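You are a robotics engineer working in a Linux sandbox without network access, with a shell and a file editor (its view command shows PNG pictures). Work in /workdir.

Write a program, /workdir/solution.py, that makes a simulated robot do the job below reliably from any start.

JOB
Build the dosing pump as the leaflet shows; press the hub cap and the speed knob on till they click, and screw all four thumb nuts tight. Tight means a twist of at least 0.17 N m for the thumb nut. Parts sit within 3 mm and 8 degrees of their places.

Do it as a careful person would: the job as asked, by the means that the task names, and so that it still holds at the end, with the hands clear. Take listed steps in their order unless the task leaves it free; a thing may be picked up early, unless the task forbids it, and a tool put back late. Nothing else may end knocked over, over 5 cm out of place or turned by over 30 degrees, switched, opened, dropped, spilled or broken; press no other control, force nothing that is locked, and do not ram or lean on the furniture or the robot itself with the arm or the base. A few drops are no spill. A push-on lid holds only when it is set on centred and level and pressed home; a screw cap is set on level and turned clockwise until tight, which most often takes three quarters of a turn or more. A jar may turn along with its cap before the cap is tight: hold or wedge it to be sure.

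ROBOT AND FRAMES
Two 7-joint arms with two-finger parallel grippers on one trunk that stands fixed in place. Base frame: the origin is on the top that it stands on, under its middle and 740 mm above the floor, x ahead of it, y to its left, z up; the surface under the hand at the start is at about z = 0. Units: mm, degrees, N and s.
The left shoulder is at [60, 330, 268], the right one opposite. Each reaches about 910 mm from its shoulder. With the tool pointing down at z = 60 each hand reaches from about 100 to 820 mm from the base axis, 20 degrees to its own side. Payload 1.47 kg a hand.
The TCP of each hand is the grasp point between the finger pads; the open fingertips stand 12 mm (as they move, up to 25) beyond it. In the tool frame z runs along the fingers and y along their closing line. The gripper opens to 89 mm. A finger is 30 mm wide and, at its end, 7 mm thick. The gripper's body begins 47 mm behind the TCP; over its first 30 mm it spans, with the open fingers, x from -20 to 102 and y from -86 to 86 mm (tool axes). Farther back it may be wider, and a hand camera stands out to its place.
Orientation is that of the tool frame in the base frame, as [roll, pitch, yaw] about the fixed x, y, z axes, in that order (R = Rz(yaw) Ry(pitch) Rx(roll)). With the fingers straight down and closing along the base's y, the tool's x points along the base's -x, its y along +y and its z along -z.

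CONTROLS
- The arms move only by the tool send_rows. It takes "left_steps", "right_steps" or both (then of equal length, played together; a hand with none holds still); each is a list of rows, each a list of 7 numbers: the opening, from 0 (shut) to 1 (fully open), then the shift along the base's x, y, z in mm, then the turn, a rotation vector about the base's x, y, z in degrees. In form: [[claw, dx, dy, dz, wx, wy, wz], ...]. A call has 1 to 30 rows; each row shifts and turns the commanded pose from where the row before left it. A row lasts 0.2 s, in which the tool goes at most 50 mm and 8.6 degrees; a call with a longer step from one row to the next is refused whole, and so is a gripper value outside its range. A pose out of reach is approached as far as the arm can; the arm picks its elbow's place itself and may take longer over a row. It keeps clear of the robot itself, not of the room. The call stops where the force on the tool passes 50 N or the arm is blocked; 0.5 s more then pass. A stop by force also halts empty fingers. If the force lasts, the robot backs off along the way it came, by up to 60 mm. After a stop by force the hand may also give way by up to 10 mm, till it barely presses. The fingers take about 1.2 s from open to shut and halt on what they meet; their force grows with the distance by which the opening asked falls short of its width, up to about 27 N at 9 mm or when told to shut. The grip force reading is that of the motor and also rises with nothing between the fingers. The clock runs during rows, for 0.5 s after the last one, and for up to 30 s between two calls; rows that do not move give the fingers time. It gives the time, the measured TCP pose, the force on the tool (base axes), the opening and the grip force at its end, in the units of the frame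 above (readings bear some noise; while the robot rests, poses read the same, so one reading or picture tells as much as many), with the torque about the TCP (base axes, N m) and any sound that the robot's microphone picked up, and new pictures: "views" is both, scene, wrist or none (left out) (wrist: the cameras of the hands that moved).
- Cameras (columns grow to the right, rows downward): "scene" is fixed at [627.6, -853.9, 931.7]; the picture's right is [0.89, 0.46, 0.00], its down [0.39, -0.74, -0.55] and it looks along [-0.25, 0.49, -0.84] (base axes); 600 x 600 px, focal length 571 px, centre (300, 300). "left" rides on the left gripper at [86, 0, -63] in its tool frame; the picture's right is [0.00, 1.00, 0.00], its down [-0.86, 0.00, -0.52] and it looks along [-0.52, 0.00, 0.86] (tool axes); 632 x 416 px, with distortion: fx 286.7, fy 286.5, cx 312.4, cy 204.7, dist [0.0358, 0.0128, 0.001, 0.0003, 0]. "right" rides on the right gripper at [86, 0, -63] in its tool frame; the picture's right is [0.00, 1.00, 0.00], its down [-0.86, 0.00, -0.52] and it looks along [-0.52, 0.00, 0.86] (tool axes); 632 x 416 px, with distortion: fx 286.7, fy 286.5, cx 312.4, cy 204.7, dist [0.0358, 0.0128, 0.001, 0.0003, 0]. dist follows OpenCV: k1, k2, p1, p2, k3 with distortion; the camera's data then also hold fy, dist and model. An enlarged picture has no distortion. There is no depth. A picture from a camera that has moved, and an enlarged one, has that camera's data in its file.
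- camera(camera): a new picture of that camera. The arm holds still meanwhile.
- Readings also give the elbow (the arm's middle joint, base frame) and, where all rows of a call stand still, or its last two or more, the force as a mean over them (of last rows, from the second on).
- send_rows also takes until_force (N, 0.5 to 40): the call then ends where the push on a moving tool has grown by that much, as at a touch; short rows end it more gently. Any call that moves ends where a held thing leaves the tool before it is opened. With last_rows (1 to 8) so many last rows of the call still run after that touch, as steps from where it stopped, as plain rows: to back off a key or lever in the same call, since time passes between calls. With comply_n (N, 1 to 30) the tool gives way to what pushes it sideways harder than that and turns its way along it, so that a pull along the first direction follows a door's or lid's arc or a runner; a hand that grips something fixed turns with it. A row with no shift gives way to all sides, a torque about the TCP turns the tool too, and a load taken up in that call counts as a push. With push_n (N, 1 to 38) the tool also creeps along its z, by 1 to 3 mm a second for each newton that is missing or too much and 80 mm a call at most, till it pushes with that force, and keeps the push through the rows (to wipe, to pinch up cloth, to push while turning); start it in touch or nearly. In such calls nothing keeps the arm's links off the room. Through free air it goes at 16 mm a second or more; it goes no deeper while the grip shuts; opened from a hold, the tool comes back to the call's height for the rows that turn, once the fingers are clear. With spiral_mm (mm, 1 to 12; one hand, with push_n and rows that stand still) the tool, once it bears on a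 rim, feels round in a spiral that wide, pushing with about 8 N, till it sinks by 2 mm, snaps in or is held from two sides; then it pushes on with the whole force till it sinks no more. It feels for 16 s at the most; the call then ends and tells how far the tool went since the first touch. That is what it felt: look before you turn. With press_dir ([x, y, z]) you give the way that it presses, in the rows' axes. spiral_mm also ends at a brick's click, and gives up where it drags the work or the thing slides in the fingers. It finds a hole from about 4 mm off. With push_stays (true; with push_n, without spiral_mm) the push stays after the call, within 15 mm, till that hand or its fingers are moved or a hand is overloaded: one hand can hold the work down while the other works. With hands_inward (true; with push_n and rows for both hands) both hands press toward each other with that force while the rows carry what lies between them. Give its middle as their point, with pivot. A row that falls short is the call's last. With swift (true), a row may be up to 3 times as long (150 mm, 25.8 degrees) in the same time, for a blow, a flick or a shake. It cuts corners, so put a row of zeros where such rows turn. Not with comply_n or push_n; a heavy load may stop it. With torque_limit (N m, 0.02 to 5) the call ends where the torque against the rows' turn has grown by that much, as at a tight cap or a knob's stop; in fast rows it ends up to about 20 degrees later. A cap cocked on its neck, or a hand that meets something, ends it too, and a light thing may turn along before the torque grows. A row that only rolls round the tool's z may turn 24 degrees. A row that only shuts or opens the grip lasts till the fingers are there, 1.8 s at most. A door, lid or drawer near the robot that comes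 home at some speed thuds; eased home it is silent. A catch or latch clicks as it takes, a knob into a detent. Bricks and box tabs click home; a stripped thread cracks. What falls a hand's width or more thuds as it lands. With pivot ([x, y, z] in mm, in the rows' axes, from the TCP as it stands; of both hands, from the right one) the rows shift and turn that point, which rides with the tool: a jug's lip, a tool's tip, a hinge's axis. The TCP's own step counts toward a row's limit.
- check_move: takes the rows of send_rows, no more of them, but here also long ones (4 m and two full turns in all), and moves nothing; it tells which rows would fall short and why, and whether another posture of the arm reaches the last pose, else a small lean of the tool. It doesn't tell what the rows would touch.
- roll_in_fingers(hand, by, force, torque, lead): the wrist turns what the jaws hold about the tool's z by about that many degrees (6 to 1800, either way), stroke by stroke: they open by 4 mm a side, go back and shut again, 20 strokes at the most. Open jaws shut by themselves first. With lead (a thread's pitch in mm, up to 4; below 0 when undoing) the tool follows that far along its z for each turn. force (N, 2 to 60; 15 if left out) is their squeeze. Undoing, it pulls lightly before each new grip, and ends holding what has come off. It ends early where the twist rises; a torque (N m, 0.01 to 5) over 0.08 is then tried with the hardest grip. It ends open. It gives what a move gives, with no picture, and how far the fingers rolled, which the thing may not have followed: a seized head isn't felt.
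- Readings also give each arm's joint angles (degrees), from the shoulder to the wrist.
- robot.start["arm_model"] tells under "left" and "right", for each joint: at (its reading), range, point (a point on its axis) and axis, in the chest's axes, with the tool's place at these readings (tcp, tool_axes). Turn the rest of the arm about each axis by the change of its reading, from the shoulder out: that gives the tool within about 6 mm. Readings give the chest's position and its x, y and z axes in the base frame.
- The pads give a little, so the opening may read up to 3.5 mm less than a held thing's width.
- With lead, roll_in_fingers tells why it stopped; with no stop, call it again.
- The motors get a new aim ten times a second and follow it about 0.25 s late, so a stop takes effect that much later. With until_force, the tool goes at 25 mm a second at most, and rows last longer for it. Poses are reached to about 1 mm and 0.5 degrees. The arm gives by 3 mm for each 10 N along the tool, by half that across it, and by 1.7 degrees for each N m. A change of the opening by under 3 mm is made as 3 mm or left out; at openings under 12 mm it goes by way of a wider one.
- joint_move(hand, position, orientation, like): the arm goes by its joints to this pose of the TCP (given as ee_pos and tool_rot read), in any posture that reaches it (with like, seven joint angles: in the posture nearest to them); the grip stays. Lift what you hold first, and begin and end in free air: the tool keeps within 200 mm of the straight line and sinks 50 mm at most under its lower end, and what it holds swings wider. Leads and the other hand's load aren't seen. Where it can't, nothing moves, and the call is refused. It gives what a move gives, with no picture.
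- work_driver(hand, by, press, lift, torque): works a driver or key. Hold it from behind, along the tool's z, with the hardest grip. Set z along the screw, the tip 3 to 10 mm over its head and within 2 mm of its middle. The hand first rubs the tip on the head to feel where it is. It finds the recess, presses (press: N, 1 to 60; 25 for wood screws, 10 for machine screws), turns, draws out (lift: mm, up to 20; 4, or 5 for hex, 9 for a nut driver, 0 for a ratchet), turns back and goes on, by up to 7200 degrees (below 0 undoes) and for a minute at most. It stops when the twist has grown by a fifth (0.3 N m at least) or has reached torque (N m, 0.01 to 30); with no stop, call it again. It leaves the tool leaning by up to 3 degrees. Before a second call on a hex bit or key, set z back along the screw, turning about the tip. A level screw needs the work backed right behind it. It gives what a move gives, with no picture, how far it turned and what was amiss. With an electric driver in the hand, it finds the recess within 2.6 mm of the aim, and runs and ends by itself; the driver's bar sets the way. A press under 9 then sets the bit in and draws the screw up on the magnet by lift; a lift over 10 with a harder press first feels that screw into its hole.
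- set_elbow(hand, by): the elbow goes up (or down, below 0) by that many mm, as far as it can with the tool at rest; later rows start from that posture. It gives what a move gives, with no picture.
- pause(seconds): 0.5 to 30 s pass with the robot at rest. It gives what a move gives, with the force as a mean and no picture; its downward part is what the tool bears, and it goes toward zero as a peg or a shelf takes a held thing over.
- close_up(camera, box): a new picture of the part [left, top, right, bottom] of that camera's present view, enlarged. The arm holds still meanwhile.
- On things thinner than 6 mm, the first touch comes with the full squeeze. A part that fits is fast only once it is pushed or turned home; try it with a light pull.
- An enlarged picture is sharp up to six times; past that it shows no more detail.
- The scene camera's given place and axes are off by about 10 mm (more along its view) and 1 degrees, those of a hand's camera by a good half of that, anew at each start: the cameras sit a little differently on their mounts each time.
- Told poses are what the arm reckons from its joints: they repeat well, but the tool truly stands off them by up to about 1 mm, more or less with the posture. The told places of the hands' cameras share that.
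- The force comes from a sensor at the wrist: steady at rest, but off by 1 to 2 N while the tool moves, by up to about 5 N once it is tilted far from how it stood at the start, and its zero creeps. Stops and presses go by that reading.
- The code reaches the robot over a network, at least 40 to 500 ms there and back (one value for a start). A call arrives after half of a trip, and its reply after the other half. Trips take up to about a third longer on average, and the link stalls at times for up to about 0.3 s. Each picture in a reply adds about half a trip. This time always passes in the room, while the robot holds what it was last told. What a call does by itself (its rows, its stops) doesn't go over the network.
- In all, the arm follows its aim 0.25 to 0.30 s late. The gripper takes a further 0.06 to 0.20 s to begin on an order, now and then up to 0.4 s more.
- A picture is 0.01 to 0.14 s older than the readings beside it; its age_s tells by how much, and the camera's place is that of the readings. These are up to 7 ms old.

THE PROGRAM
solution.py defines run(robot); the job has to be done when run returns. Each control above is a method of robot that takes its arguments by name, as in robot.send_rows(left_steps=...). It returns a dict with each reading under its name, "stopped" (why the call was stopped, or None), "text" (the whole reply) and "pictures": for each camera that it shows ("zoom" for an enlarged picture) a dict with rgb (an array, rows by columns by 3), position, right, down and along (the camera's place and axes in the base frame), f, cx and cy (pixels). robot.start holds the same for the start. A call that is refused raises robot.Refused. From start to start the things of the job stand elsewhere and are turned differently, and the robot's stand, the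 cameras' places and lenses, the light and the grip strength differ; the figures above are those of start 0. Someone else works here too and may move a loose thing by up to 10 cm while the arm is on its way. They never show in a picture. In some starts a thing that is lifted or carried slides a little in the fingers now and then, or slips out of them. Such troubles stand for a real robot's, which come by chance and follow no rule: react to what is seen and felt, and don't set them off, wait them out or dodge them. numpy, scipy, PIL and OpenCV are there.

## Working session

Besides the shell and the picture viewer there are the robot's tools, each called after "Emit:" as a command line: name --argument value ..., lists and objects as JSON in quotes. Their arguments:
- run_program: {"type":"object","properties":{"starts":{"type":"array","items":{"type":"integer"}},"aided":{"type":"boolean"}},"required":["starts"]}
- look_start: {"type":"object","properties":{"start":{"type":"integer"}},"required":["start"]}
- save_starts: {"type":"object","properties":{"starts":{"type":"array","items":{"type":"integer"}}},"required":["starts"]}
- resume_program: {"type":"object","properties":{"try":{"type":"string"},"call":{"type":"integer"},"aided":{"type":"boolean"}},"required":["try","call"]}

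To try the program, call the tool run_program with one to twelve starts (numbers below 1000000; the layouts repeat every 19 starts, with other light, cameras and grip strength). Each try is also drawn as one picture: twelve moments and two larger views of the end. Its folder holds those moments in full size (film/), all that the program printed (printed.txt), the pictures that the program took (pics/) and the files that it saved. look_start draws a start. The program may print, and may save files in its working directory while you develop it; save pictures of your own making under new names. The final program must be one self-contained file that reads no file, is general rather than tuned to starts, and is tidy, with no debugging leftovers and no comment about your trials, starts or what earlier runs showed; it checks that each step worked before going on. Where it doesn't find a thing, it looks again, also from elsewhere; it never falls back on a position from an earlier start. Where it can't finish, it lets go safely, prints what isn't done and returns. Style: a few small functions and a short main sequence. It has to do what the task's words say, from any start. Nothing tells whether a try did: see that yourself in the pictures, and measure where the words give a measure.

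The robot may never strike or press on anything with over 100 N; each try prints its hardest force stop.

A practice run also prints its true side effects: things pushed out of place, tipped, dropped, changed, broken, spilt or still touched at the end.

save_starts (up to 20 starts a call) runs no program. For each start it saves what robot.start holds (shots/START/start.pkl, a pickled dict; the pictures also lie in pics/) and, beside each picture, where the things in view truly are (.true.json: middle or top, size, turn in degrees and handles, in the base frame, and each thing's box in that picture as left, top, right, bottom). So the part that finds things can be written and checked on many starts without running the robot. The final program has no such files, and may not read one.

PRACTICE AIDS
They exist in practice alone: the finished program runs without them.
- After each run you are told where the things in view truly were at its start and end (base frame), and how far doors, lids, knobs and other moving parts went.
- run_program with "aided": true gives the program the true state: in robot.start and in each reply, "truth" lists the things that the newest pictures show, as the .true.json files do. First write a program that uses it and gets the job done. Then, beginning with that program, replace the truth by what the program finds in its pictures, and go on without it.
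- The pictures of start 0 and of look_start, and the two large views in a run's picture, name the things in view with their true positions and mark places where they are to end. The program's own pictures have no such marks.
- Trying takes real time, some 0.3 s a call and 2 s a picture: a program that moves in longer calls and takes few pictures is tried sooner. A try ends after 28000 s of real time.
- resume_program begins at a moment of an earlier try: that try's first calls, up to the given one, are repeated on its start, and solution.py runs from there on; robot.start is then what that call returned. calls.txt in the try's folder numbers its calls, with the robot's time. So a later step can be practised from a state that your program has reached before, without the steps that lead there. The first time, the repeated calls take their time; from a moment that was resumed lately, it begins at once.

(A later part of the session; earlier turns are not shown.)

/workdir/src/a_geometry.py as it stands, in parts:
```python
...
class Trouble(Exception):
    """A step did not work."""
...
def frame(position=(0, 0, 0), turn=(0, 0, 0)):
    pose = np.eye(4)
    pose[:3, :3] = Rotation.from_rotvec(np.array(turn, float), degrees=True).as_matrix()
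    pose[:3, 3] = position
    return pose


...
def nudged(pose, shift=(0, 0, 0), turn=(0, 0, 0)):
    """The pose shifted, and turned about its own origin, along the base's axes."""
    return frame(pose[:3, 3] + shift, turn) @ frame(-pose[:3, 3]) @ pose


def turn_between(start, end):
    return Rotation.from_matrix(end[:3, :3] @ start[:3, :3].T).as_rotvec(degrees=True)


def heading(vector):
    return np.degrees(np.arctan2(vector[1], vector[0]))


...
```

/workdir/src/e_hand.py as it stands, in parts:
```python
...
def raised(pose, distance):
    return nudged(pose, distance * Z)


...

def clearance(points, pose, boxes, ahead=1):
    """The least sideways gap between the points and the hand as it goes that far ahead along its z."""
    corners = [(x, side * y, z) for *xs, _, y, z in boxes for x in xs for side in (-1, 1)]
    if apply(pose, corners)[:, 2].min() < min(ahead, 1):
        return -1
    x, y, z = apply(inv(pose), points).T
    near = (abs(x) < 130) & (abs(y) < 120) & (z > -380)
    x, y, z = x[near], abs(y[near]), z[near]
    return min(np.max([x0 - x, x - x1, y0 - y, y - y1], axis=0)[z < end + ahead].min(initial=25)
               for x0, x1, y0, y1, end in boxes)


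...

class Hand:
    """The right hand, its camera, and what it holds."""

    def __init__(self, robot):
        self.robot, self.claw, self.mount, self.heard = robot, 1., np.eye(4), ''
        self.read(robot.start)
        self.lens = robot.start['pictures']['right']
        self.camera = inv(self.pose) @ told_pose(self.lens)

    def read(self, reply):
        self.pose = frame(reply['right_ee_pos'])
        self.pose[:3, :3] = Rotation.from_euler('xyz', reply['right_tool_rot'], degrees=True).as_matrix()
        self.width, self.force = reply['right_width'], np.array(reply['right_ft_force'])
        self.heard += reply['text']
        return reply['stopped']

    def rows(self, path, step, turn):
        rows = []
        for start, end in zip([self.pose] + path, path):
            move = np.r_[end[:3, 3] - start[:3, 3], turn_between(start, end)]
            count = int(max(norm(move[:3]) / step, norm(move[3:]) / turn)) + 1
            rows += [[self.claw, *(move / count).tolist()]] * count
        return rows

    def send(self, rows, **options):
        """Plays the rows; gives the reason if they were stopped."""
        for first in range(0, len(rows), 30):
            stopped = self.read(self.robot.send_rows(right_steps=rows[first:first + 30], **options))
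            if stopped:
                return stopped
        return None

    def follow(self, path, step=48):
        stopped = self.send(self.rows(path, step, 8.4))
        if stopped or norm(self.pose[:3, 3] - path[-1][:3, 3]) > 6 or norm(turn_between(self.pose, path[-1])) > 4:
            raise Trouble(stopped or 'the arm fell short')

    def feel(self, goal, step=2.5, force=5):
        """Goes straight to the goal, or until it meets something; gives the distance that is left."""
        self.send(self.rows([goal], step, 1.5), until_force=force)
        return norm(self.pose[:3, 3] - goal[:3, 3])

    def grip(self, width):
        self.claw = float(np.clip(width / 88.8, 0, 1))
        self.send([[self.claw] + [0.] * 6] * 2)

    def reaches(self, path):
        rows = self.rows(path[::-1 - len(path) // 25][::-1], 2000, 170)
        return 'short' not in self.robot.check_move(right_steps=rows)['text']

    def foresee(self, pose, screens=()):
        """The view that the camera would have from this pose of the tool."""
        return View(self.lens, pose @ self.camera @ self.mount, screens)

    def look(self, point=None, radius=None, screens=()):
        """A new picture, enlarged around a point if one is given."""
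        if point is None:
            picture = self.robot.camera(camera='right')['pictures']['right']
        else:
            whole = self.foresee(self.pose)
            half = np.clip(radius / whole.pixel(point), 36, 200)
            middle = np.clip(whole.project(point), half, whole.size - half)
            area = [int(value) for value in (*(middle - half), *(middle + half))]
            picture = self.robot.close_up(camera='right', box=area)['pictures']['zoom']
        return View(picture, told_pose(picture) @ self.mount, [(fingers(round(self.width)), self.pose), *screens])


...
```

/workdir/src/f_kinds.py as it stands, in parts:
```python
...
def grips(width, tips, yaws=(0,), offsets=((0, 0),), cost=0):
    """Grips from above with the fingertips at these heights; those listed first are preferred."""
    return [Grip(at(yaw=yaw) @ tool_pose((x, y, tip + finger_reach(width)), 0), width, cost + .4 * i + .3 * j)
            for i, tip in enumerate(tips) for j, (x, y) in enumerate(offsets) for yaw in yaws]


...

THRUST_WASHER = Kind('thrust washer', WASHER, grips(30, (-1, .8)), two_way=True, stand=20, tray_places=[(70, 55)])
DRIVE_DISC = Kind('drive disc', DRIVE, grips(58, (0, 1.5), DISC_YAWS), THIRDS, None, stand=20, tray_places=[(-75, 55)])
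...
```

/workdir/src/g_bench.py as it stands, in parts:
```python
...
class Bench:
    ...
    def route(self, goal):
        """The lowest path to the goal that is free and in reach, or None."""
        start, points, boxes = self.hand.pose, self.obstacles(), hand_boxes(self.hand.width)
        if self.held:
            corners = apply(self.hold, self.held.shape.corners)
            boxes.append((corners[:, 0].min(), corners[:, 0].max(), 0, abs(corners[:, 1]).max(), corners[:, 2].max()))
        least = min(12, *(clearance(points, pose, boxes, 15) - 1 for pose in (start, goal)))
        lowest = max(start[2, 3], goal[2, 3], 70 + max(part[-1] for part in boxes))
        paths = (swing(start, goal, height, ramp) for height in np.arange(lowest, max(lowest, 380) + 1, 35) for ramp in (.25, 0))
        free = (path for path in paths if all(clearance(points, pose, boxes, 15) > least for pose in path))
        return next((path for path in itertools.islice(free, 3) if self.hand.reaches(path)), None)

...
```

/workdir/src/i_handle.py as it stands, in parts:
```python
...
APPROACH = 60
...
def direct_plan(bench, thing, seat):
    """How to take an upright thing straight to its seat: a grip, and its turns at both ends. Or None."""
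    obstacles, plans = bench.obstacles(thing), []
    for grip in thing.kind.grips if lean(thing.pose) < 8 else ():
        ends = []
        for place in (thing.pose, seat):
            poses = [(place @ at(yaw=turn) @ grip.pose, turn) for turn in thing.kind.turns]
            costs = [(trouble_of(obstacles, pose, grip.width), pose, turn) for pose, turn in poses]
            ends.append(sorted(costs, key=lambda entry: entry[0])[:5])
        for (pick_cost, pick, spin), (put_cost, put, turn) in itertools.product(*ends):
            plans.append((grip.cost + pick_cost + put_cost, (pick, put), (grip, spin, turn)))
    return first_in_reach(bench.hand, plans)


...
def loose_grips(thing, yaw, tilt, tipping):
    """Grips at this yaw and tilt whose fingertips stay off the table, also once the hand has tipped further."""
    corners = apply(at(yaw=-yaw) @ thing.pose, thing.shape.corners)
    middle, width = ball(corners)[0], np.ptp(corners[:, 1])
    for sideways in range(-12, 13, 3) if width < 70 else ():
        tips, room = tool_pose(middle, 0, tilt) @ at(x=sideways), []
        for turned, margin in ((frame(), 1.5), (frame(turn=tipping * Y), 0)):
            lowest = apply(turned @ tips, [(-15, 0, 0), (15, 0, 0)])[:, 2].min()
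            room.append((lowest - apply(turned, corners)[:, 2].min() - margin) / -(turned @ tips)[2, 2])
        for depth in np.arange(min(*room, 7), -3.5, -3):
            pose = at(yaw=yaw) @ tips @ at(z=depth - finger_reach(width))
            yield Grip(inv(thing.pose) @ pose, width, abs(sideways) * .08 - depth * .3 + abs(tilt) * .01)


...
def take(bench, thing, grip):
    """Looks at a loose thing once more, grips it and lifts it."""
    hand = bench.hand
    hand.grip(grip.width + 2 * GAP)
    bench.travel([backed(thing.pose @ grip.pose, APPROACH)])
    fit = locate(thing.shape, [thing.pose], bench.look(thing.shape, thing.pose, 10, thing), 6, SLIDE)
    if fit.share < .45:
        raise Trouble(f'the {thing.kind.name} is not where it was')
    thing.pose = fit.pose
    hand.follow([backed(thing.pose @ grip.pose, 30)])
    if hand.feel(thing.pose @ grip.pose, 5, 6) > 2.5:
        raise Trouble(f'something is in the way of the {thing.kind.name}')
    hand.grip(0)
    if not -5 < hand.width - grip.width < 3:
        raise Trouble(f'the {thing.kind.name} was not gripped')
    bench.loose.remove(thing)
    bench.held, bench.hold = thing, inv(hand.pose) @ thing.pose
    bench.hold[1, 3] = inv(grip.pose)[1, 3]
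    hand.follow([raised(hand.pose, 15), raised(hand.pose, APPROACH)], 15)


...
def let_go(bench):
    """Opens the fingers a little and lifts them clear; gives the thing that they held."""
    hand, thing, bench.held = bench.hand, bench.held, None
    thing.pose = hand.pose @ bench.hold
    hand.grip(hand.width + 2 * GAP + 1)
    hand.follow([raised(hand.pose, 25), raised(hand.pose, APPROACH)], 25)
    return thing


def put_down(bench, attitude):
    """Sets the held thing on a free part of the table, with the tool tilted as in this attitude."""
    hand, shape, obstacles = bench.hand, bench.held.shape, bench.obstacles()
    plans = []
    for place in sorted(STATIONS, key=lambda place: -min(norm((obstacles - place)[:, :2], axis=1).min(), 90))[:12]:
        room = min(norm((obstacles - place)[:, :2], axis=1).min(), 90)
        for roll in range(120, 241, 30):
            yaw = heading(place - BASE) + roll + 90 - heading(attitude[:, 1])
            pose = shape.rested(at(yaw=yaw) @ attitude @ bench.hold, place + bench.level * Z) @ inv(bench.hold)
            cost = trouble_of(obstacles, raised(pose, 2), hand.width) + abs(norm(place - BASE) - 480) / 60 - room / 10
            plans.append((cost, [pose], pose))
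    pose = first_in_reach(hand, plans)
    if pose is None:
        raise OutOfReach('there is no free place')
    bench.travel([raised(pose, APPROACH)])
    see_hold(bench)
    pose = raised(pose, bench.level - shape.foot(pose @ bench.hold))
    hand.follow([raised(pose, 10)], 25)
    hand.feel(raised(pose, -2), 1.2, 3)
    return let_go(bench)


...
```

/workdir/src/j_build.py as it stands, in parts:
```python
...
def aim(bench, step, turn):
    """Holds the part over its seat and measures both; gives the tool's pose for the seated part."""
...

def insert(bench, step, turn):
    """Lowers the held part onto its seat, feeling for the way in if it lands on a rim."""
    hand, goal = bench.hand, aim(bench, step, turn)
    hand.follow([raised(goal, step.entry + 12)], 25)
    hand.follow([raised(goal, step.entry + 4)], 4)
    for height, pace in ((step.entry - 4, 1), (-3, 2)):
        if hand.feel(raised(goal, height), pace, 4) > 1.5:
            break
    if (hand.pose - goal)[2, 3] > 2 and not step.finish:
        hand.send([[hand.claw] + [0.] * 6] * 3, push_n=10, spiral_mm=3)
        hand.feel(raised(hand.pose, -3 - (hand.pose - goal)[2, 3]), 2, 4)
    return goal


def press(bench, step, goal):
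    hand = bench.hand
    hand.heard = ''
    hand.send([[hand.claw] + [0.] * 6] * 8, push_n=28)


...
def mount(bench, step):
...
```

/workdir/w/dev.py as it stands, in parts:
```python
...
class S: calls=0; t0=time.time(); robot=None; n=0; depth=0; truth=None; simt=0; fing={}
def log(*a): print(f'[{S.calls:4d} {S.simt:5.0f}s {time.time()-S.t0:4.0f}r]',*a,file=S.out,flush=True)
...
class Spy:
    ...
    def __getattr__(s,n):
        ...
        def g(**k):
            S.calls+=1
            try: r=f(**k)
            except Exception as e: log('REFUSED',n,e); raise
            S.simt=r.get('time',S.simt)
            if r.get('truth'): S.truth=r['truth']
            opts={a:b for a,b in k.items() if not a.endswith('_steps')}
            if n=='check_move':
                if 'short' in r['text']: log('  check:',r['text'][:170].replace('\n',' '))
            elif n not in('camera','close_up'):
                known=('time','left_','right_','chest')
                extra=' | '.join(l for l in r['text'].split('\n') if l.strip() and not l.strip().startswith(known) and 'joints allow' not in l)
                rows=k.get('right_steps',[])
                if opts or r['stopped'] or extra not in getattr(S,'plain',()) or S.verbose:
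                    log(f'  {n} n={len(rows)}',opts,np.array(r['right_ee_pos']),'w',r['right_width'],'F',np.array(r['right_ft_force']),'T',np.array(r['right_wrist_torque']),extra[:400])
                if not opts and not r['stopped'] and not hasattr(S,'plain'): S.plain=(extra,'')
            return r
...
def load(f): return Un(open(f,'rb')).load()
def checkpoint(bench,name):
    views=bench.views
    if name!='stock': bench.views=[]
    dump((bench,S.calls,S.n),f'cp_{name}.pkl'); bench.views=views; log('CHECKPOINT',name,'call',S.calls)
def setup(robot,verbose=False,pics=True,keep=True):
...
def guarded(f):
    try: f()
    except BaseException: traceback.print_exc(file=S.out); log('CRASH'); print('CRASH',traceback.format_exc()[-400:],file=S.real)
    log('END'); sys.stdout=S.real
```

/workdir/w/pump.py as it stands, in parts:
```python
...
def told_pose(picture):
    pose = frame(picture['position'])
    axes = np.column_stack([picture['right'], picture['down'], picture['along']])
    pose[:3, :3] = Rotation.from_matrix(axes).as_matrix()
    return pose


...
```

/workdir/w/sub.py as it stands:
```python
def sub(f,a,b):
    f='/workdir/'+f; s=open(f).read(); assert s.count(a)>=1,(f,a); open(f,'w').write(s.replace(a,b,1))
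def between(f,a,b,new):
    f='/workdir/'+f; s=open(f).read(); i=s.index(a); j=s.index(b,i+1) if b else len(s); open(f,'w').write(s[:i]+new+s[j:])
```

Emit:
resume_program --try "011_start0" --call 113

```text
start 0: the program ran to its end; ended at 261 s after 56 calls; force stops 0; side effects: none; picture: runs/013_start0/film.png
truly, at the start (base frame, mm): pump motor middle [307.0, -331.0, 69.0], turned -59.0 degrees; thrust washer middle [318.0, -79.0, 22.0], turned -48.0 degrees; drive disc middle [221.0, 29.0, 25.0], turned -48.0 degrees; roller pin middle [169.0, -18.0, 22.0], turned -48.0 degrees; roller middle [297.0, 39.0, 10.0], turned -30.0 degrees; roller pin middle [202.0, -55.0, 22.0], turned -48.0 degrees; roller middle [409.0, -272.0, 10.0], turned 71.0 degrees; roller pin middle [235.0, -92.0, 22.0], turned -48.0 degrees; roller middle [417.0, -180.0, 10.0], turned -148.0 degrees; keeper disc middle [271.0, -27.0, 24.0], turned -48.0 degrees; track housing middle [534.0, -311.0, 28.0], turned -115.0 degrees; inlet fitting middle [509.0, -541.0, 15.0], turned -129.0 degrees; outlet fitting middle [733.0, -569.0, 15.0], turned 27.0 degrees; pump cover middle [666.0, -399.0, 30.0], turned -41.0 degrees; speed knob middle [456.0, -390.0, 9.0], turned 128.0 degrees; thumb nut middle [783.0, -539.0, 8.0], turned -49.0 degrees
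truly, at the end (base frame, mm): pump motor middle [307.0, -331.0, 69.0], turned -59.0 degrees; thrust washer middle [318.0, -79.0, 22.0], turned -48.0 degrees; drive disc middle [221.0, 29.0, 25.0], turned -48.0 degrees; roller pin middle [169.0, -18.0, 22.0], turned -48.0 degrees; roller middle [297.0, 39.0, 10.0], turned -30.0 degrees; roller pin middle [202.0, -55.0, 22.0], turned -48.0 degrees; roller middle [409.0, -272.0, 10.0], turned 71.0 degrees; roller pin middle [235.0, -92.0, 22.0], turned -48.0 degrees; roller middle [417.0, -180.0, 10.0], turned -148.0 degrees; keeper disc middle [271.0, -27.0, 24.0], turned -48.0 degrees; track housing middle [534.0, -311.0, 28.0], turned -115.0 degrees; inlet fitting middle [509.0, -541.0, 15.0], turned -129.0 degrees; outlet fitting middle [733.0, -569.0, 15.0], turned 27.0 degrees; pump cover middle [666.0, -399.0, 30.0], turned -41.0 degrees; hub cap middle [145.0, -267.0, 7.0], turned 65.0 degrees; speed knob middle [456.0, -390.0, 9.0], turned 128.0 degrees
```

```bash
cd /workdir; cat runs/013_start0/log.txt | cut -c1-200
```

```text
[ 114   177s    1r]   send_rows n=2 {} [ 455.6 -390.8  125.6] w 38.0 F [0.1 0.  0. ] T [ 0.    0.02 -0.01] 
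[ 116   180s    2r]   travel -> (424.1,-650.7,120.3 roll181 tilt-0.3 wr487)
zero cum [0. 0. 0.] meas [ 0.  -0.1  0.2] err [ 0.  -0.1  0.2] rot [-0.14 -0.01  0.  ]
zero cum [0. 0. 0.] meas [0.  0.  0.2] err [0.  0.  0.2] rot [-0.14 -0.01  0.  ]
zero cum [0. 0. 0.] meas [0.  0.  0.2] err [0.  0.  0.2] rot [-0.14 -0.01  0.  ]
+.3x cum [0.3 0.  0. ] meas [0.  0.  0.2] err [-0.3  0.   0.2] rot [-0.14 -0.01  0.  ]
+.3x cum [0.6 0.  0. ] meas [ 0.  -0.1  0.2] err [-0.6 -0.1  0.2] rot [-0.14 -0.01  0.  ]
+.3x cum [0.9 0.  0. ] meas [1.1 0.4 0.2] err [0.2 0.4 0.2] rot [-0.14 -0.01  0.  ]
+.3x cum [1.2 0.  0. ] meas [1.  0.3 0.3] err [-0.2  0.3  0.3] rot [-0.14 -0.01  0.  ]
+.3x cum [1.5 0.  0. ] meas [1.  0.3 0.2] err [-0.5  0.3  0.2] rot [-0.14 -0.01  0.  ]
+.3x cum [1.8 0.  0. ] meas [ 2.  -0.1  0.2] err [ 0.2 -0.1  0.2] rot [-0.14 -0.01  0.  ]
+.3x cum [2.1 0.  0. ] meas [ 2.  -0.2  0.1] err [-0.1 -0.2  0.1] rot [-0.14 -0.01  0.  ]
+.3x cum [2.4 0.  0. ] meas [ 2.1 -0.2  0.1] err [-0.3 -0.2  0.1] rot [-0.14 -0.01  0.  ]
-.3x cum [2.1 0.  0. ] meas [ 2.1 -0.2  0.1] err [-0.  -0.2  0.1] rot [-0.14 -0.01  0.  ]
-.3x cum [1.8 0.  0. ] meas [ 2.  -0.2  0.1] err [ 0.2 -0.2  0.1] rot [-0.14 -0.01  0.  ]
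-.3x cum [1.5 0.  0. ] meas [0.8 0.1 0.3] err [-0.7  0.1  0.3] rot [-0.14 -0.01  0.  ]
-.3x cum [1.2 0.  0. ] meas [0.8 0.2 0.4] err [-0.4  0.2  0.4] rot [-0.14 -0.01  0.  ]
-.3x cum [0.9 0.  0. ] meas [0.8 0.1 0.4] err [-0.1  0.1  0.4] rot [-0.14 -0.01  0.  ]
-.3x cum [0.6 0.  0. ] meas [0.8 0.1 0.4] err [0.2 0.1 0.4] rot [-0.14 -0.01  0.  ]
-.3x cum [0.3 0.  0. ] meas [-0.1 -0.2 -0.1] err [-0.4 -0.2 -0.1] rot [-0.14 -0.01  0.  ]
-.3x cum [-0.  0.  0.] meas [ 0.  -0.1 -0.1] err [ 0.  -0.1 -0.1] rot [-0.14 -0.01  0.  ]
+.3y cum [-0.   0.3  0. ] meas [ 0.  -0.1 -0.1] err [ 0.  -0.4 -0.1] rot [-0.14 -0.01  0.  ]
+.3y cum [-0.   0.6  0. ] meas [-0.5  0.6 -0.2] err [-0.5  0.  -0.2] rot [-0.14 -0.01  0.  ]
+.3y cum [-0.   0.9  0. ] meas [-0.5  0.6 -0.2] err [-0.5 -0.3 -0.2] rot [-0.14 -0.01  0.  ]
+.3y cum [-0.   1.2  0. ] meas [-0.5  0.6 -0.2] err [-0.5 -0.6 -0.2] rot [-0.14 -0.01  0.  ]
+.3y cum [-0.   1.5  0. ] meas [ 0.   2.2 -0.1] err [ 0.   0.7 -0.1] rot [-0.14 -0.01  0.  ]
-.3y cum [-0.   1.2  0. ] meas [ 0.3  1.1 -0.3] err [ 0.3 -0.1 -0.3] rot [-0.14 -0.01  0.  ]
-.3y cum [-0.   0.9  0. ] meas [ 0.3  1.1 -0.3] err [ 0.3  0.2 -0.3] rot [-0.14 -0.01  0.  ]
-.3y cum [-0.   0.6  0. ] meas [-0.5  0.7 -0.1] err [-0.5  0.1 -0.1] rot [-0.14 -0.01  0.  ]
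-.3y cum [-0.   0.3  0. ] meas [-0.4  0.8 -0.1] err [-0.4  0.5 -0.1] rot [-0.14 -0.01  0.  ]
-.3y cum [-0. -0.  0.] meas [-0.1 -0.3  0. ] err [-0.1 -0.3  0. ] rot [-0.14 -0.01  0.  ]
down20{} cum [ -0.  -0. -40.] meas [  0.4  -0.4 -39.9] err [ 0.4 -0.4  0.1] rot [-0.28 -0.02  0.  ]
 still cum [ -0.  -0. -40.] meas [  0.4   0.  -39.9] err [0.4 0.  0.1] rot [-0.42 -0.04  0.  ]
up20 cum [-0. -0.  0.] meas [-0.2  0.7  0.5] err [-0.2  0.7  0.5] rot [-0.42 -0.04  0.  ]
down20{} cum [ -0.  -0. -40.] meas [ -0.1   0.4 -39.2] err [-0.1  0.4  0.8] rot [-0.36  0.04  0.  ]
 still cum [ -0.  -0. -40.] meas [  0.1   0.5 -40.1] err [ 0.1  0.5 -0.1] rot [-0.42 -0.04  0.  ]
up20 cum [-0. -0.  0.] meas [0.1 0.1 0.5] err [0.1 0.1 0.5] rot [-0.42 -0.04  0.  ]
down5{} cum [ -0.  -0. -40.] meas [ -0.1   0.4 -40.1] err [-0.1  0.4 -0.1] rot [-0.36  0.04  0.  ]
 still cum [ -0.  -0. -40.] meas [ -0.1   0.3 -39.8] err [-0.1  0.3  0.2] rot [-0.42 -0.04  0.  ]
up5 cum [-0. -0.  0.] meas [-0.1 -0.1  0.3] err [-0.1 -0.1  0.3] rot [-0.42 -0.04  0.  ]
down5{} cum [ -0.  -0. -40.] meas [ -0.3   0.4 -40.2] err [-0.3  0.4 -0.2] rot [-0.36  0.04  0.  ]
 still cum [ -0.  -0. -40.] meas [ -0.3   0.3 -40. ] err [-0.3  0.3  0. ] rot [-0.42 -0.04  0.  ]
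up5 cum [-0. -0.  0.] meas [-0.2 -0.4  0.1] err [-0.2 -0.4  0.1] rot [-0.42 -0.04  0.  ]
down5{'until_force': 6} cum [ -0.  -0. -40.] meas [ -0.6   0.  -40. ] err [-0.6  0.   0. ] rot [-0.36  0.04  0.  ]
 still cum [ -0.  -0. -40.] meas [ -0.6   0.  -39.9] err [-0.6  0.   0.1] rot [-0.42 -0.04  0.  ]
up5 cum [-0. -0.  0.] meas [-0.5  0.   0.2] err [-0.5  0.   0.2] rot [-0.42 -0.04  0.  ]
down5{'until_force': 6} cum [ -0.  -0. -40.] meas [ -0.2   0.  -39.8] err [-0.2  0.   0.2] rot [-0.36  0.04  0.  ]
 still cum [ -0.  -0. -40.] meas [ -0.2   0.  -39.7] err [-0.2  0.   0.3] rot [-0.42 -0.04  0.  ]
up5 cum [-0. -0.  0.] meas [-0.1  0.   0.3] err [-0.1  0.   0.3] rot [-0.42 -0.04  0.  ]
down1.5{'until_force': 6} cum [ -0.  -0. -15.] meas [  0.1   0.2 -14.7] err [0.1 0.2 0.3] rot [-0.36  0.04  0.  ]
 still cum [ -0.  -0. -15.] meas [  0.1   0.2 -14.6] err [0.1 0.2 0.4] rot [-0.42 -0.04  0.  ]
up1.5 cum [-0. -0.  0.] meas [0.3 0.1 0. ] err [0.3 0.1 0. ] rot [-0.42 -0.04  0.  ]
down1.5{'until_force': 6} cum [ -0.  -0. -15.] meas [  0.1   0.  -14.9] err [0.1 0.  0.1] rot [-0.36  0.04  0.  ]
 still cum [ -0.  -0. -15.] meas [  0.    0.1 -15. ] err [0.  0.1 0. ] rot [-0.42 -0.04  0.  ]
up1.5 cum [-0. -0.  0.] meas [ 0.1  0.  -0.3] err [ 0.1  0.  -0.3] rot [-0.42 -0.04  0.  ]
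[ 116   180s   35r] END
```

```bash
cd /workdir; python3 - <<'E'
import sys; sys.path.insert(0,'w')
from sub import *
between('src/e_hand.py','class Hand:','    def reaches(','''class Hand:
    """The right hand and its camera. Its pose is as measured; rows go on from its aim."""

    def __init__(self, robot):
        self.robot, self.claw, self.mount, self.aim, self.heard = robot, 1., np.eye(4), np.eye(4), ''
        self.read(robot.start)
        self.aim, self.lens = self.pose, robot.start['pictures']['right']
        self.camera = inv(self.pose) @ told_pose(self.lens)

    def read(self, reply):
        """Takes in a reply. A small miss of the aim is mostly the arm's jitter; a large one means it has moved."""
        self.pose = frame(reply['right_ee_pos'])
        self.pose[:3, :3] = Rotation.from_euler('xyz', reply['right_tool_rot'], degrees=True).as_matrix()
        self.width, self.force = reply['right_width'], np.array(reply['right_ft_force'])
        self.heard += reply['text']
        miss = move_between(self.aim, self.pose)
        self.aim = nudged(self.aim, *np.split(miss * np.where(abs(miss) > 1.2, 1, .25), 2))
        return reply['stopped']

    def rows(self, path, step, turn):
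        rows = []
        for start, end in zip([self.aim] + path, path):
            move = move_between(start, end)
            count = int(max(norm(move[:3]) / step, norm(move[3:]) / turn)) + 1
            rows += [[self.claw, *(move / count).tolist()]] * count
        return rows

    def send(self, rows, **options):
        """Plays the rows; gives the reason if they were stopped."""
        for first in range(0, len(rows), 30):
            for row in rows[first:first + 30]:
                self.aim = nudged(self.aim, row[1:4], row[4:])
            stopped = self.read(self.robot.send_rows(right_steps=rows[first:first + 30], **options))
            if stopped:
                return stopped
        return None

    def stay(self, count, **options):
        return self.send([[self.claw] + [0.] * 6] * count, **options)

    def follow(self, path, step=48):
        stopped = self.send(self.rows(path, step, 8.4))
        if stopped or abs(move_between(self.pose, path[-1])).max() > 5:
            raise Trouble(stopped or 'the arm fell short')

    def lift(self, distance):
        self.follow([raised(self.aim, distance / 4), raised(self.aim, distance)], 20)

    def feel(self, goal, step, force):
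        """Goes straight to the goal, or until it meets something; gives the distance that is left."""
        self.send(self.rows([goal], step, 1.5), until_force=force)
        return norm(self.pose[:3, 3] - goal[:3, 3])

    def sink(self, z, step, force):
        """Feels straight down to a height; gives the height that is left."""
        self.feel(raised(self.aim, z - self.aim[2, 3]), step, force)
        return self.pose[2, 3] - z

    def grip(self, width):
        self.claw = float(np.clip(width / 88.8, 0, 1))
        self.stay(2)

''')
sub('src/a_geometry.py','''def heading(vector):''','''def move_between(start, end):
    return np.r_[(end - start)[:3, 3], turn_between(start, end)]


def heading(vector):''')
sub('src/g_bench.py','start, points, boxes = self.hand.pose,','start, points, boxes = self.hand.aim,')
sub('src/e_hand.py','def clearance(points, pose, boxes, ahead=1):','def clearance(points, pose, boxes, ahead=0):')
sub('src/e_hand.py','.min() < min(ahead, 1):','.min() < 0:')
sub('src/f_kinds.py','grips(30, (-1, .8))','grips(30, (-.8, .5))')
sub('src/i_handle.py','for place in (thing.pose, seat):','for place in (thing.pose, raised(seat, 1.5)):')
sub('src/i_handle.py','    hand.follow([raised(hand.pose, 15), raised(hand.pose, APPROACH)], 15)','    hand.lift(APPROACH)')
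sub('src/i_handle.py','    hand.follow([raised(hand.pose, 25), raised(hand.pose, APPROACH)], 25)','    hand.lift(APPROACH)')
sub('src/i_handle.py','((frame(), 1.5), ','((frame(), min(1.5, np.ptp(corners[:, 2]) / 8)), ')
sub('src/i_handle.py','hand.feel(raised(pose, -2), 1.2, 3)','hand.sink(pose[2, 3] - 2, 1.2, 3)')
between('src/j_build.py','def insert(','def press(','''def insert(bench, step, turn):
    """Lowers the held part onto its seat, feeling for the way in if it lands on a rim."""
    hand, goal = bench.hand, aim(bench, step, turn)
    hand.follow([raised(goal, step.entry + 4)], 15)
    if hand.sink(goal[2, 3] + step.entry - 4, 1, 4) < 1.5:
        hand.sink(goal[2, 3] - 3, 2, 4)
    if hand.pose[2, 3] - goal[2, 3] > 2.5 and not step.finish:
        hand.stay(3, push_n=10, spiral_mm=3)
        hand.sink(goal[2, 3] - 3, 2, 4)
    return goal


''')
sub('src/j_build.py','hand.send([[hand.claw] + [0.] * 6] * 8, push_n=28)','hand.stay(8, push_n=28)')
sub('w/dev.py',"                    log(f'  {n} n=","                    extra=extra.replace('(right hand): the force on the tool changed by as much as was asked; the commanded pose now lies on the row\\'s line, as far along as the tool got','TOUCH')\n                    log(f'  {n} n=")
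E
python3 w/build.py
cat > solution.py <<'E'
import sys; sys.path.insert(0,'/workdir/w')
from dev import *
SRC='/workdir/runs/011_start%s/cp_stock.pkl'; FIRST=0; LAST=19
def run(robot):
    robot=setup(robot)
    def main():
        b,S.calls,S.n=load(SRC%os.getcwd().split('start')[1].split('_')[0]); b.hand.aim=b.hand.pose; b.hand.read(robot.start)
        for i,st in list(enumerate(P.STEPS))[FIRST:LAST]:
            log('=== STEP',i,st.kind.name); P.mount(b,st); checkpoint(b,i+1)
    guarded(main)
E
```

```text
(no output)
```

Emit:
resume_program --try "011_start0" --call 113

```text
start 0: the program ran to its end; ended at 512 s after 208 calls; force stops 0; side effects: none; picture: runs/014_start0/film.png
truly, at the start (base frame, mm): pump motor middle [307.0, -331.0, 69.0], turned -59.0 degrees; thrust washer middle [318.0, -79.0, 22.0], turned -48.0 degrees; drive disc middle [221.0, 29.0, 25.0], turned -48.0 degrees; roller pin middle [169.0, -18.0, 22.0], turned -48.0 degrees; roller middle [297.0, 39.0, 10.0], turned -30.0 degrees; roller pin middle [202.0, -55.0, 22.0], turned -48.0 degrees; roller middle [409.0, -272.0, 10.0], turned 71.0 degrees; roller pin middle [235.0, -92.0, 22.0], turned -48.0 degrees; roller middle [417.0, -180.0, 10.0], turned -148.0 degrees; keeper disc middle [271.0, -27.0, 24.0], turned -48.0 degrees; track housing middle [534.0, -311.0, 28.0], turned -115.0 degrees; inlet fitting middle [509.0, -541.0, 15.0], turned -129.0 degrees; outlet fitting middle [733.0, -569.0, 15.0], turned 27.0 degrees; pump cover middle [666.0, -399.0, 30.0], turned -41.0 degrees; speed knob middle [456.0, -390.0, 9.0], turned 128.0 degrees; thumb nut middle [783.0, -539.0, 8.0], turned -49.0 degrees
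truly, at the end (base frame, mm): pump motor middle [307.0, -331.0, 69.0], turned -59.0 degrees; thrust washer middle [292.0, -306.0, 64.0], turned 131.0 degrees; drive disc middle [292.0, -306.0, 70.0], turned -176.0 degrees; roller pin middle [310.0, -294.0, 87.0], turned -88.0 degrees; roller middle [425.0, -651.0, 10.0], turned -108.0 degrees; roller pin middle [273.0, -296.0, 87.0], turned -132.0 degrees; roller middle [409.0, -272.0, 10.0], turned 71.0 degrees; roller pin middle [293.0, -327.0, 87.0], turned -31.0 degrees; roller middle [417.0, -180.0, 10.0], turned -148.0 degrees; keeper disc middle [271.0, -27.0, 24.0], turned -48.0 degrees; track housing middle [534.0, -311.0, 28.0], turned -115.0 degrees; inlet fitting middle [509.0, -541.0, 15.0], turned -129.0 degrees; outlet fitting middle [733.0, -569.0, 15.0], turned 27.0 degrees; pump cover middle [666.0, -399.0, 30.0], turned -41.0 degrees; hub cap middle [145.0, -267.0, 7.0], turned 65.0 degrees; speed knob middle [456.0, -390.0, 9.0], turned 128.0 degrees
CRASH ent call last):
  File "/workdir/w/dev.py", line 100, in guarded
    try: f()
         ~^^
  File "solution.py", line 9, in main
    log('=== STEP',i,st.kind.name); P.mount(b,st); checkpoint(b,i+1)
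                                    ~~~~~~~^^^^^^
  File "/workdir/w/pump.py", line 1228, in mount
    grip, spin, turn = plan
    ^^^^^^^^^^^^^^^^
TypeError: cannot unpack non-iterable NoneType object
```

```bash
cd /workdir; cat runs/014_start0/log.txt | cut -c1-330 | head -90
```

```text
[ 113     0s    0r] === STEP 0 thrust washer
[ 115     0s    1r] direct thrust washer (317.6,-79.2,20.2 y-0.1 l0.0) ('pick', '(317.6,-79.2,44.2 roll256 tilt-0.0 wr359)', 'turn', 180)
[ 116   178s    1r]   send_rows n=2 {} [ 455.6 -390.8  125.6] w 38.0 F [ 0.  -0.1  0.1] T [ 0.02  0.01 -0.01] 
[ 118   184s    4r]   travel -> (317.3,-79.2,104.3 roll256 tilt-0.1 wr359)
[ 119   184s    5r]   fit#44 WASHER (317.3,-79.4,20.2 y-60.1 l0.0) d=[-0.26 -0.16  0.  ] t=[ 0.  0. -0.] share=0.72 len=261
[ 121   188s    6r]   send_rows n=7 {'until_force': 6} [317.2 -79.4  44.6] w 38.0 F [0.1 0.1 0.2] T [-0.01  0.01  0.  ] 
[ 121   188s    6r]   feel left 0.4 off goal [-0.13 -0.    0.43] [-0.04 -0.14  0.08]
[ 123   191s    9r] taken w 29.2 hold [-0.02  0.   24.7 ] nominal [ 0.    0.   23.97]
[ 126   200s   16r]   travel -> (291.4,-305.4,182.1 roll115 tilt-0.2 wr235)
[ 127   200s   17r]   fit#45 LANDMARKS (291.7,-306.2,0.3 y-58.5 l0.0) d=[ 0.14 -0.01  0.08] t=[ 0.    0.   -0.09] share=0.68 len=239
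[ 128   200s   18r]   fit#46 WASHER (291.8,-306.4,157.1 y121.3 l0.2) d=[ 0.53 -1.01 -0.27] t=[-0.08 -0.01 -0.06] share=0.81 len=189
[ 128   200s   18r] hold [ 1.12  0.07 24.97] axis [ -0.17   0.06 -57.3 ] w 29.2
[ 129   200s   19r]   fit#47 SHAFT (291.8,-306.0,0.3 y-58.1 l0.0) d=[ 0.08  0.14 -0.03] t=[0.   0.   0.41] share=0.53 len=183
[ 129   200s   19r] aim (291.3,-305.1,87.3 roll116 tilt-0.2 wr233)
[ 131   206s   22r]   send_rows n=8 {'until_force': 4} [ 291.3 -305.4  133.5] w 29.2 F [0.1 0.2 0.2] T [-0.03  0.02  0.  ] 
[ 131   206s   22r]   feel left 0.4 off goal [-0.01 -0.3  46.25] [ 0.08 -0.09 -0.03]
[ 132   212s   26r]   send_rows n=25 {'until_force': 4} [ 291.7 -305.1   87.2] w 29.2 F [0.  0.1 0.6] T [-0.01 -0.02  0.  ] stopped in row 25 TOUCH
[ 132   212s   26r]   feel left 3.0 off goal [ 0.39  0.   -0.05] [ 0.06 -0.07 -0.02]
[ 135   215s   28r]   fit#48 WASHER (291.7,-306.0,62.5 y-58.5 l0.0) d=[-0.01  0.13  0.14] t=[0.02 0.04 0.01] share=0.80 len=221
[ 135   215s   28r] CHECKPOINT 1 call 135
[ 135   215s   28r] === STEP 1 drive disc
[ 137   215s   29r] direct drive disc (220.6,28.7,20.2 y72.2 l0.0) ('pick', '(220.6,28.7,41.5 roll276 tilt-0.0 wr393)', 'turn', 240)
[ 141   230s   35r]   travel -> (220.5,28.8,101.5 roll277 tilt0.0 wr393)
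[ 142   230s   36r]   fit#49 DRIVE (220.8,28.6,20.2 y-47.7 l0.0) d=[ 0.22 -0.1  -0.  ] t=[0.   0.   0.03] share=0.71 len=360
[ 144   235s   37r]   send_rows n=6 {'until_force': 6} [220.2  27.6  41.5] w 66.4 F [-0.1  0.3  0.2] T [-0.04 -0.02 -0.01] 
[ 144   235s   37r]   feel left 1.2 off goal [-0.6  -1.04 -0.03] [-0.    0.    0.04]
[ 146   239s   40r] taken w 57.2 hold [-0.26  0.   21.3 ] nominal [ 0.    0.   21.33]
[ 148   244s   46r]   travel -> (291.2,-306.5,178.7 roll206 tilt0.1 wr232)
[ 149   244s   47r]   fit#50 LANDMARKS (291.7,-306.0,0.3 y-58.4 l0.0) d=[0.06 0.23 0.  ] t=[0.   0.   0.14] share=0.67 len=248
[ 150   244s   48r]   fit#51 DRIVE (291.6,-306.6,157.3 y-179.3 l0.2) d=[ 0.53  0.04 -0.12] t=[-0.17 -0.08 -0.92] share=0.85 len=307
[ 150   244s   48r] hold [ 0.21  0.26 21.42] axis [  0.02  -0.19 -57.3 ] w 57.2
[ 151   244s   49r]   fit#52 SHAFT (291.7,-306.0,0.3 y-58.9 l0.0) d=[-0.03 -0.05 -0.03] t=[ 0.    0.   -0.49] share=0.56 len=111
[ 151   244s   49r] aim (291.4,-306.0,87.7 roll206 tilt0.0 wr233)
[ 153   250s   52r]   send_rows n=8 {'until_force': 4} [ 291.6 -306.1  129.3] w 57.2 F [-0.1  0.2 -0.1] T [-0.02 -0.01 -0.01] 
[ 153   250s   52r]   feel left 0.4 off goal [ 0.19 -0.12 41.59] [-0.15 -0.17 -0.22]
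[ 154   256s   57r]   send_rows n=23 {'until_force': 4} [ 292.1 -306.1   87.4] w 57.2 F [-0.5  0.4  0.7] T [-0.02 -0.01  0.  ] stopped in row 23 TOUCH
[ 154   256s   57r]   feel left 2.8 off goal [ 0.69 -0.12 -0.31] [-0.11 -0.13 -0.16]
[ 157   259s   59r]   fit#53 DRIVE (292.2,-306.1,66.4 y-58.9 l0.3) d=[ 0.47 -0.16  0.12] t=[ 0.15 -0.24 -0.49] share=0.75 len=330
[ 157   259s   59r] CHECKPOINT 2 call 157
[ 157   259s   59r] === STEP 2 roller pin
[ 159   259s   60r] direct roller pin (168.5,-18.2,4.2 y0.0 l0.0) ('pick', '(172.1,-14.7,49.1 roll155 tilt-0.0 wr335)', 'turn', 240)
[ 162   267s   63r]   travel -> (172.5,-13.9,108.7 roll155 tilt0.0 wr335)
[ 163   267s   64r]   fit#54 PIN (168.6,-18.1,4.2 y-135.0 l0.0) d=[0.12 0.06 0.  ] t=[ 0.    0.   -0.04] share=0.81 len=67
[ 165   271s   65r]   send_rows n=7 {'until_force': 6} [172.5 -14.8  49. ] w 16.0 F [-0.2  0.3  0.3] T [-0.04 -0.03 -0.01] 
[ 165   271s   65r]   feel left 0.4 off goal [ 0.32 -0.2  -0.07] [0.14 0.28 0.24]
[ 167   274s   68r] taken w 8.0 hold [-5.36  0.   45.01] nominal [-5.    0.   44.87]
[ 169   278s   70r]   travel -> (315.3,-295.9,192.7 roll174 tilt0.0 wr257)
[ 170   278s   71r]   fit#55 LANDMARKS (291.7,-306.2,0.3 y-58.5 l0.0) d=[-0.05 -0.26 -0.03] t=[ 0.    0.   -0.09] share=0.65 len=391
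[ 171   278s   72r]   fit#56 PIN (310.1,-295.8,147.7 y-179.1 l0.3) d=[ 0.21 -0.03  0.06] t=[ 0.38  0.01 -0.01] share=0.66 len=44
[ 171   278s   72r] hold [-5.15 -0.09 44.95] axis [ -0.1    0.08 -57.3 ] w 8.0
[ 172   278s   73r]   fit#57 DRIVE (292.2,-306.4,66.5 y-58.9 l0.3) d=[ 0.06 -0.02  0.08] t=[-0.   -0.    0.09] share=0.73 len=331
[ 172   278s   73r] aim (315.2,-295.6,114.6 roll174 tilt0.1 wr257)
[ 174   284s   76r]   send_rows n=9 {'until_force': 4} [ 315.8 -295.6  116.2] w 8.0 F [ 0.   0.3 -0.1] T [-0.04  0.    0.  ] 
[ 174   284s   76r]   feel left 0.6 off goal [ 0.55 -0.04  1.63] [ 0.1   0.11 -0.07]
[ 175   286s   77r]   send_rows n=3 {'until_force': 4} [ 315.8 -295.7  114.2] w 8.0 F [-0.2  0.1  0.4] T [-0.02 -0.03  0.  ] stopped in row 3 TOUCH
[ 175   286s   77r]   feel left 2.7 off goal [ 0.55 -0.14 -0.37] [ 0.07  0.08 -0.05]
[ 178   289s   80r]   fit#58 PIN (310.4,-295.9,68.8 y-58.9 l0.1) d=[ 0.36 -0.33 -0.74] t=[-0.06  0.31  0.03] share=0.72 len=68
[ 178   289s   80r] CHECKPOINT 3 call 178
[ 178   289s   80r] === STEP 3 roller pin
[ 180   289s   81r] direct roller pin (201.8,-55.4,4.2 y0.0 l0.0) ('pick', '(198.3,-59.0,49.1 roll162 tilt-0.0 wr304)', 'turn', 210)
[ 183   295s   83r]   travel -> (196.8,-58.5,108.6 roll162 tilt0.0 wr305)
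[ 184   295s   83r]   fit#59 PIN (202.1,-55.5,4.2 y-135.0 l0.0) d=[ 0.31 -0.08  0.  ] t=[ 0.    0.   -0.01] share=0.80 len=65
[ 186   299s   85r]   send_rows n=7 {'until_force': 6} [199.9 -58.7  49.2] w 16.8 F [-0.2  0.2  0.2] T [-0.04 -0.03 -0.01] 
[ 186   299s   85r]   feel left 1.3 off goal [1.29 0.33 0.13] [ 0.28 -0.   -0.31]
[ 188   303s   87r] taken w 8.0 hold [ 3.76  0.   45.02] nominal [ 5.    0.   44.87]
[ 190   306s   90r]   travel -> (270.4,-294.8,192.4 roll141 tilt0.3 wr210)
[ 191   306s   91r]   fit#60 LANDMARKS (291.7,-305.9,0.1 y-58.5 l0.0) d=[ 0.01  0.35 -0.15] t=[ 0.    0.   -0.01] share=0.78 len=267
[ 192   306s   91r]   fit#61 PIN (274.0,-296.4,147.5 y151.0 l0.5) d=[-0.03 -0.02  0.06] t=[ 0.26  0.   -0.  ] share=0.77 len=47
[ 192   306s   91r] hold [ 3.71 -0.04 44.95] axis [  0.33   0.02 -57.3 ] w 8.0
[ 193   306s   92r]   fit#62 DRIVE (292.2,-306.1,66.3 y-60.5 l0.3) d=[-0.03 -0.05  0.07] t=[ 0.  -0.  -1.5] share=0.70 len=333
[ 193   306s   92r] aim (270.5,-293.5,114.2 roll139 tilt0.5 wr211)
[ 195   312s   96r]   send_rows n=8 {'until_force': 4} [ 270.6 -293.4  118.8] w 8.0 F [-0.8  0.6 -0.3] T [-0.05 -0.02 -0.01] stopped in row 8 TOUCH
[ 195   312s   96r]   feel left 2.6 off goal [0.15 0.13 4.6 ] [-0.01 -0.03  0.06]
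[ 196   330s  116r]   send_rows n=3 {'push_n': 10, 'spiral_mm': 3} [ 268.  -294.3  108.9] w 8.0 F [ 2.9 -0.9  6.6] T [-0.11 -0.18  0.02] the right tool went since the first touch: [-3.1, -1.2, -4.8]
[ 197   331s  118r]   send_rows n=2 {'until_force': 4} [ 268.  -294.2  108.9] w 8.0 F [ 3.6 -1.3  3. ] T [-0.12 -0.18 -0.01] 
[ 197   331s  118r]   feel left 2.4 off goal [-2.45 -0.67 -5.3 ] [-0.05 -0.43 -0.34]
[ 200   335s  121r]   fit#63 PIN (273.2,-297.1,68.8 y-59.0 l0.3) d=[-0.56 -1.32 -0.41] t=[ 0.18  0.32 -0.07] share=0.80 len=64
[ 200   335s  121r] CHECKPOINT 4 call 200
[ 200   335s  121r] === STEP 4 roller pin
[ 202   335s  122r] direct roller pin (235.4,-92.6,4.2 y0.0 l0.0) ('pick', '(232.9,-97.0,49.1 roll187 tilt-0.0 wr290)', 'turn', 315)
[ 205   343s  125r]   travel -> (233.1,-96.4,109.1 roll186 tilt-0.3 wr292)
[ 206   343s  126r]   fit#64 PIN (235.6,-92.3,4.2 y-120.0 l0.0) d=[0.16 0.3  0.  ] t=[ 0.    0.   -0.02] share=0.82 len=65
[ 208   347s  127r]   send_rows n=6 {'until_force': 6} [233.1 -96.   48.9] w 16.8 F [-0.2  0.3  0. ] T [-0.04 -0.02 -0.01] 
[ 208   347s  127r]   feel left 0.7 off goal [ 0.02  0.67 -0.17] [-0.27 -0.07 -0.38]
[ 210   351s  130r] taken w 8.0 hold [ 4.58  0.   44.79] nominal [ 5.    0.   44.87]
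[ 212   354s  132r]   travel -> (290.9,-331.8,191.9 roll256 tilt-0.1 wr230)
[ 213   354s  133r]   fit#65 LANDMARKS (291.5,-306.1,0.4 y-58.4 l0.0) d=[-0.19 -0.21  0.3 ] t=[0.   0.   0.09] share=0.69 len=381
[ 214   354s  134r]   fit#66 PIN (292.4,-327.4,147.2 y-104.0 l0.4) d=[0.1  0.04 0.14] t=[ 0.3  -0.23 -0.02] share=0.75 len=48
[ 214   354s  134r] hold [ 4.75  0.14 44.65] axis [ -0.45   0.05 -57.3 ] w 8.0
[ 215   354s  135r]   fit#67 DRIVE (291.8,-306.0,66.6 y-58.7 l0.3) d=[-0.19  0.22  0.05] t=[0.   0.   0.16] share=0.56 len=320
```

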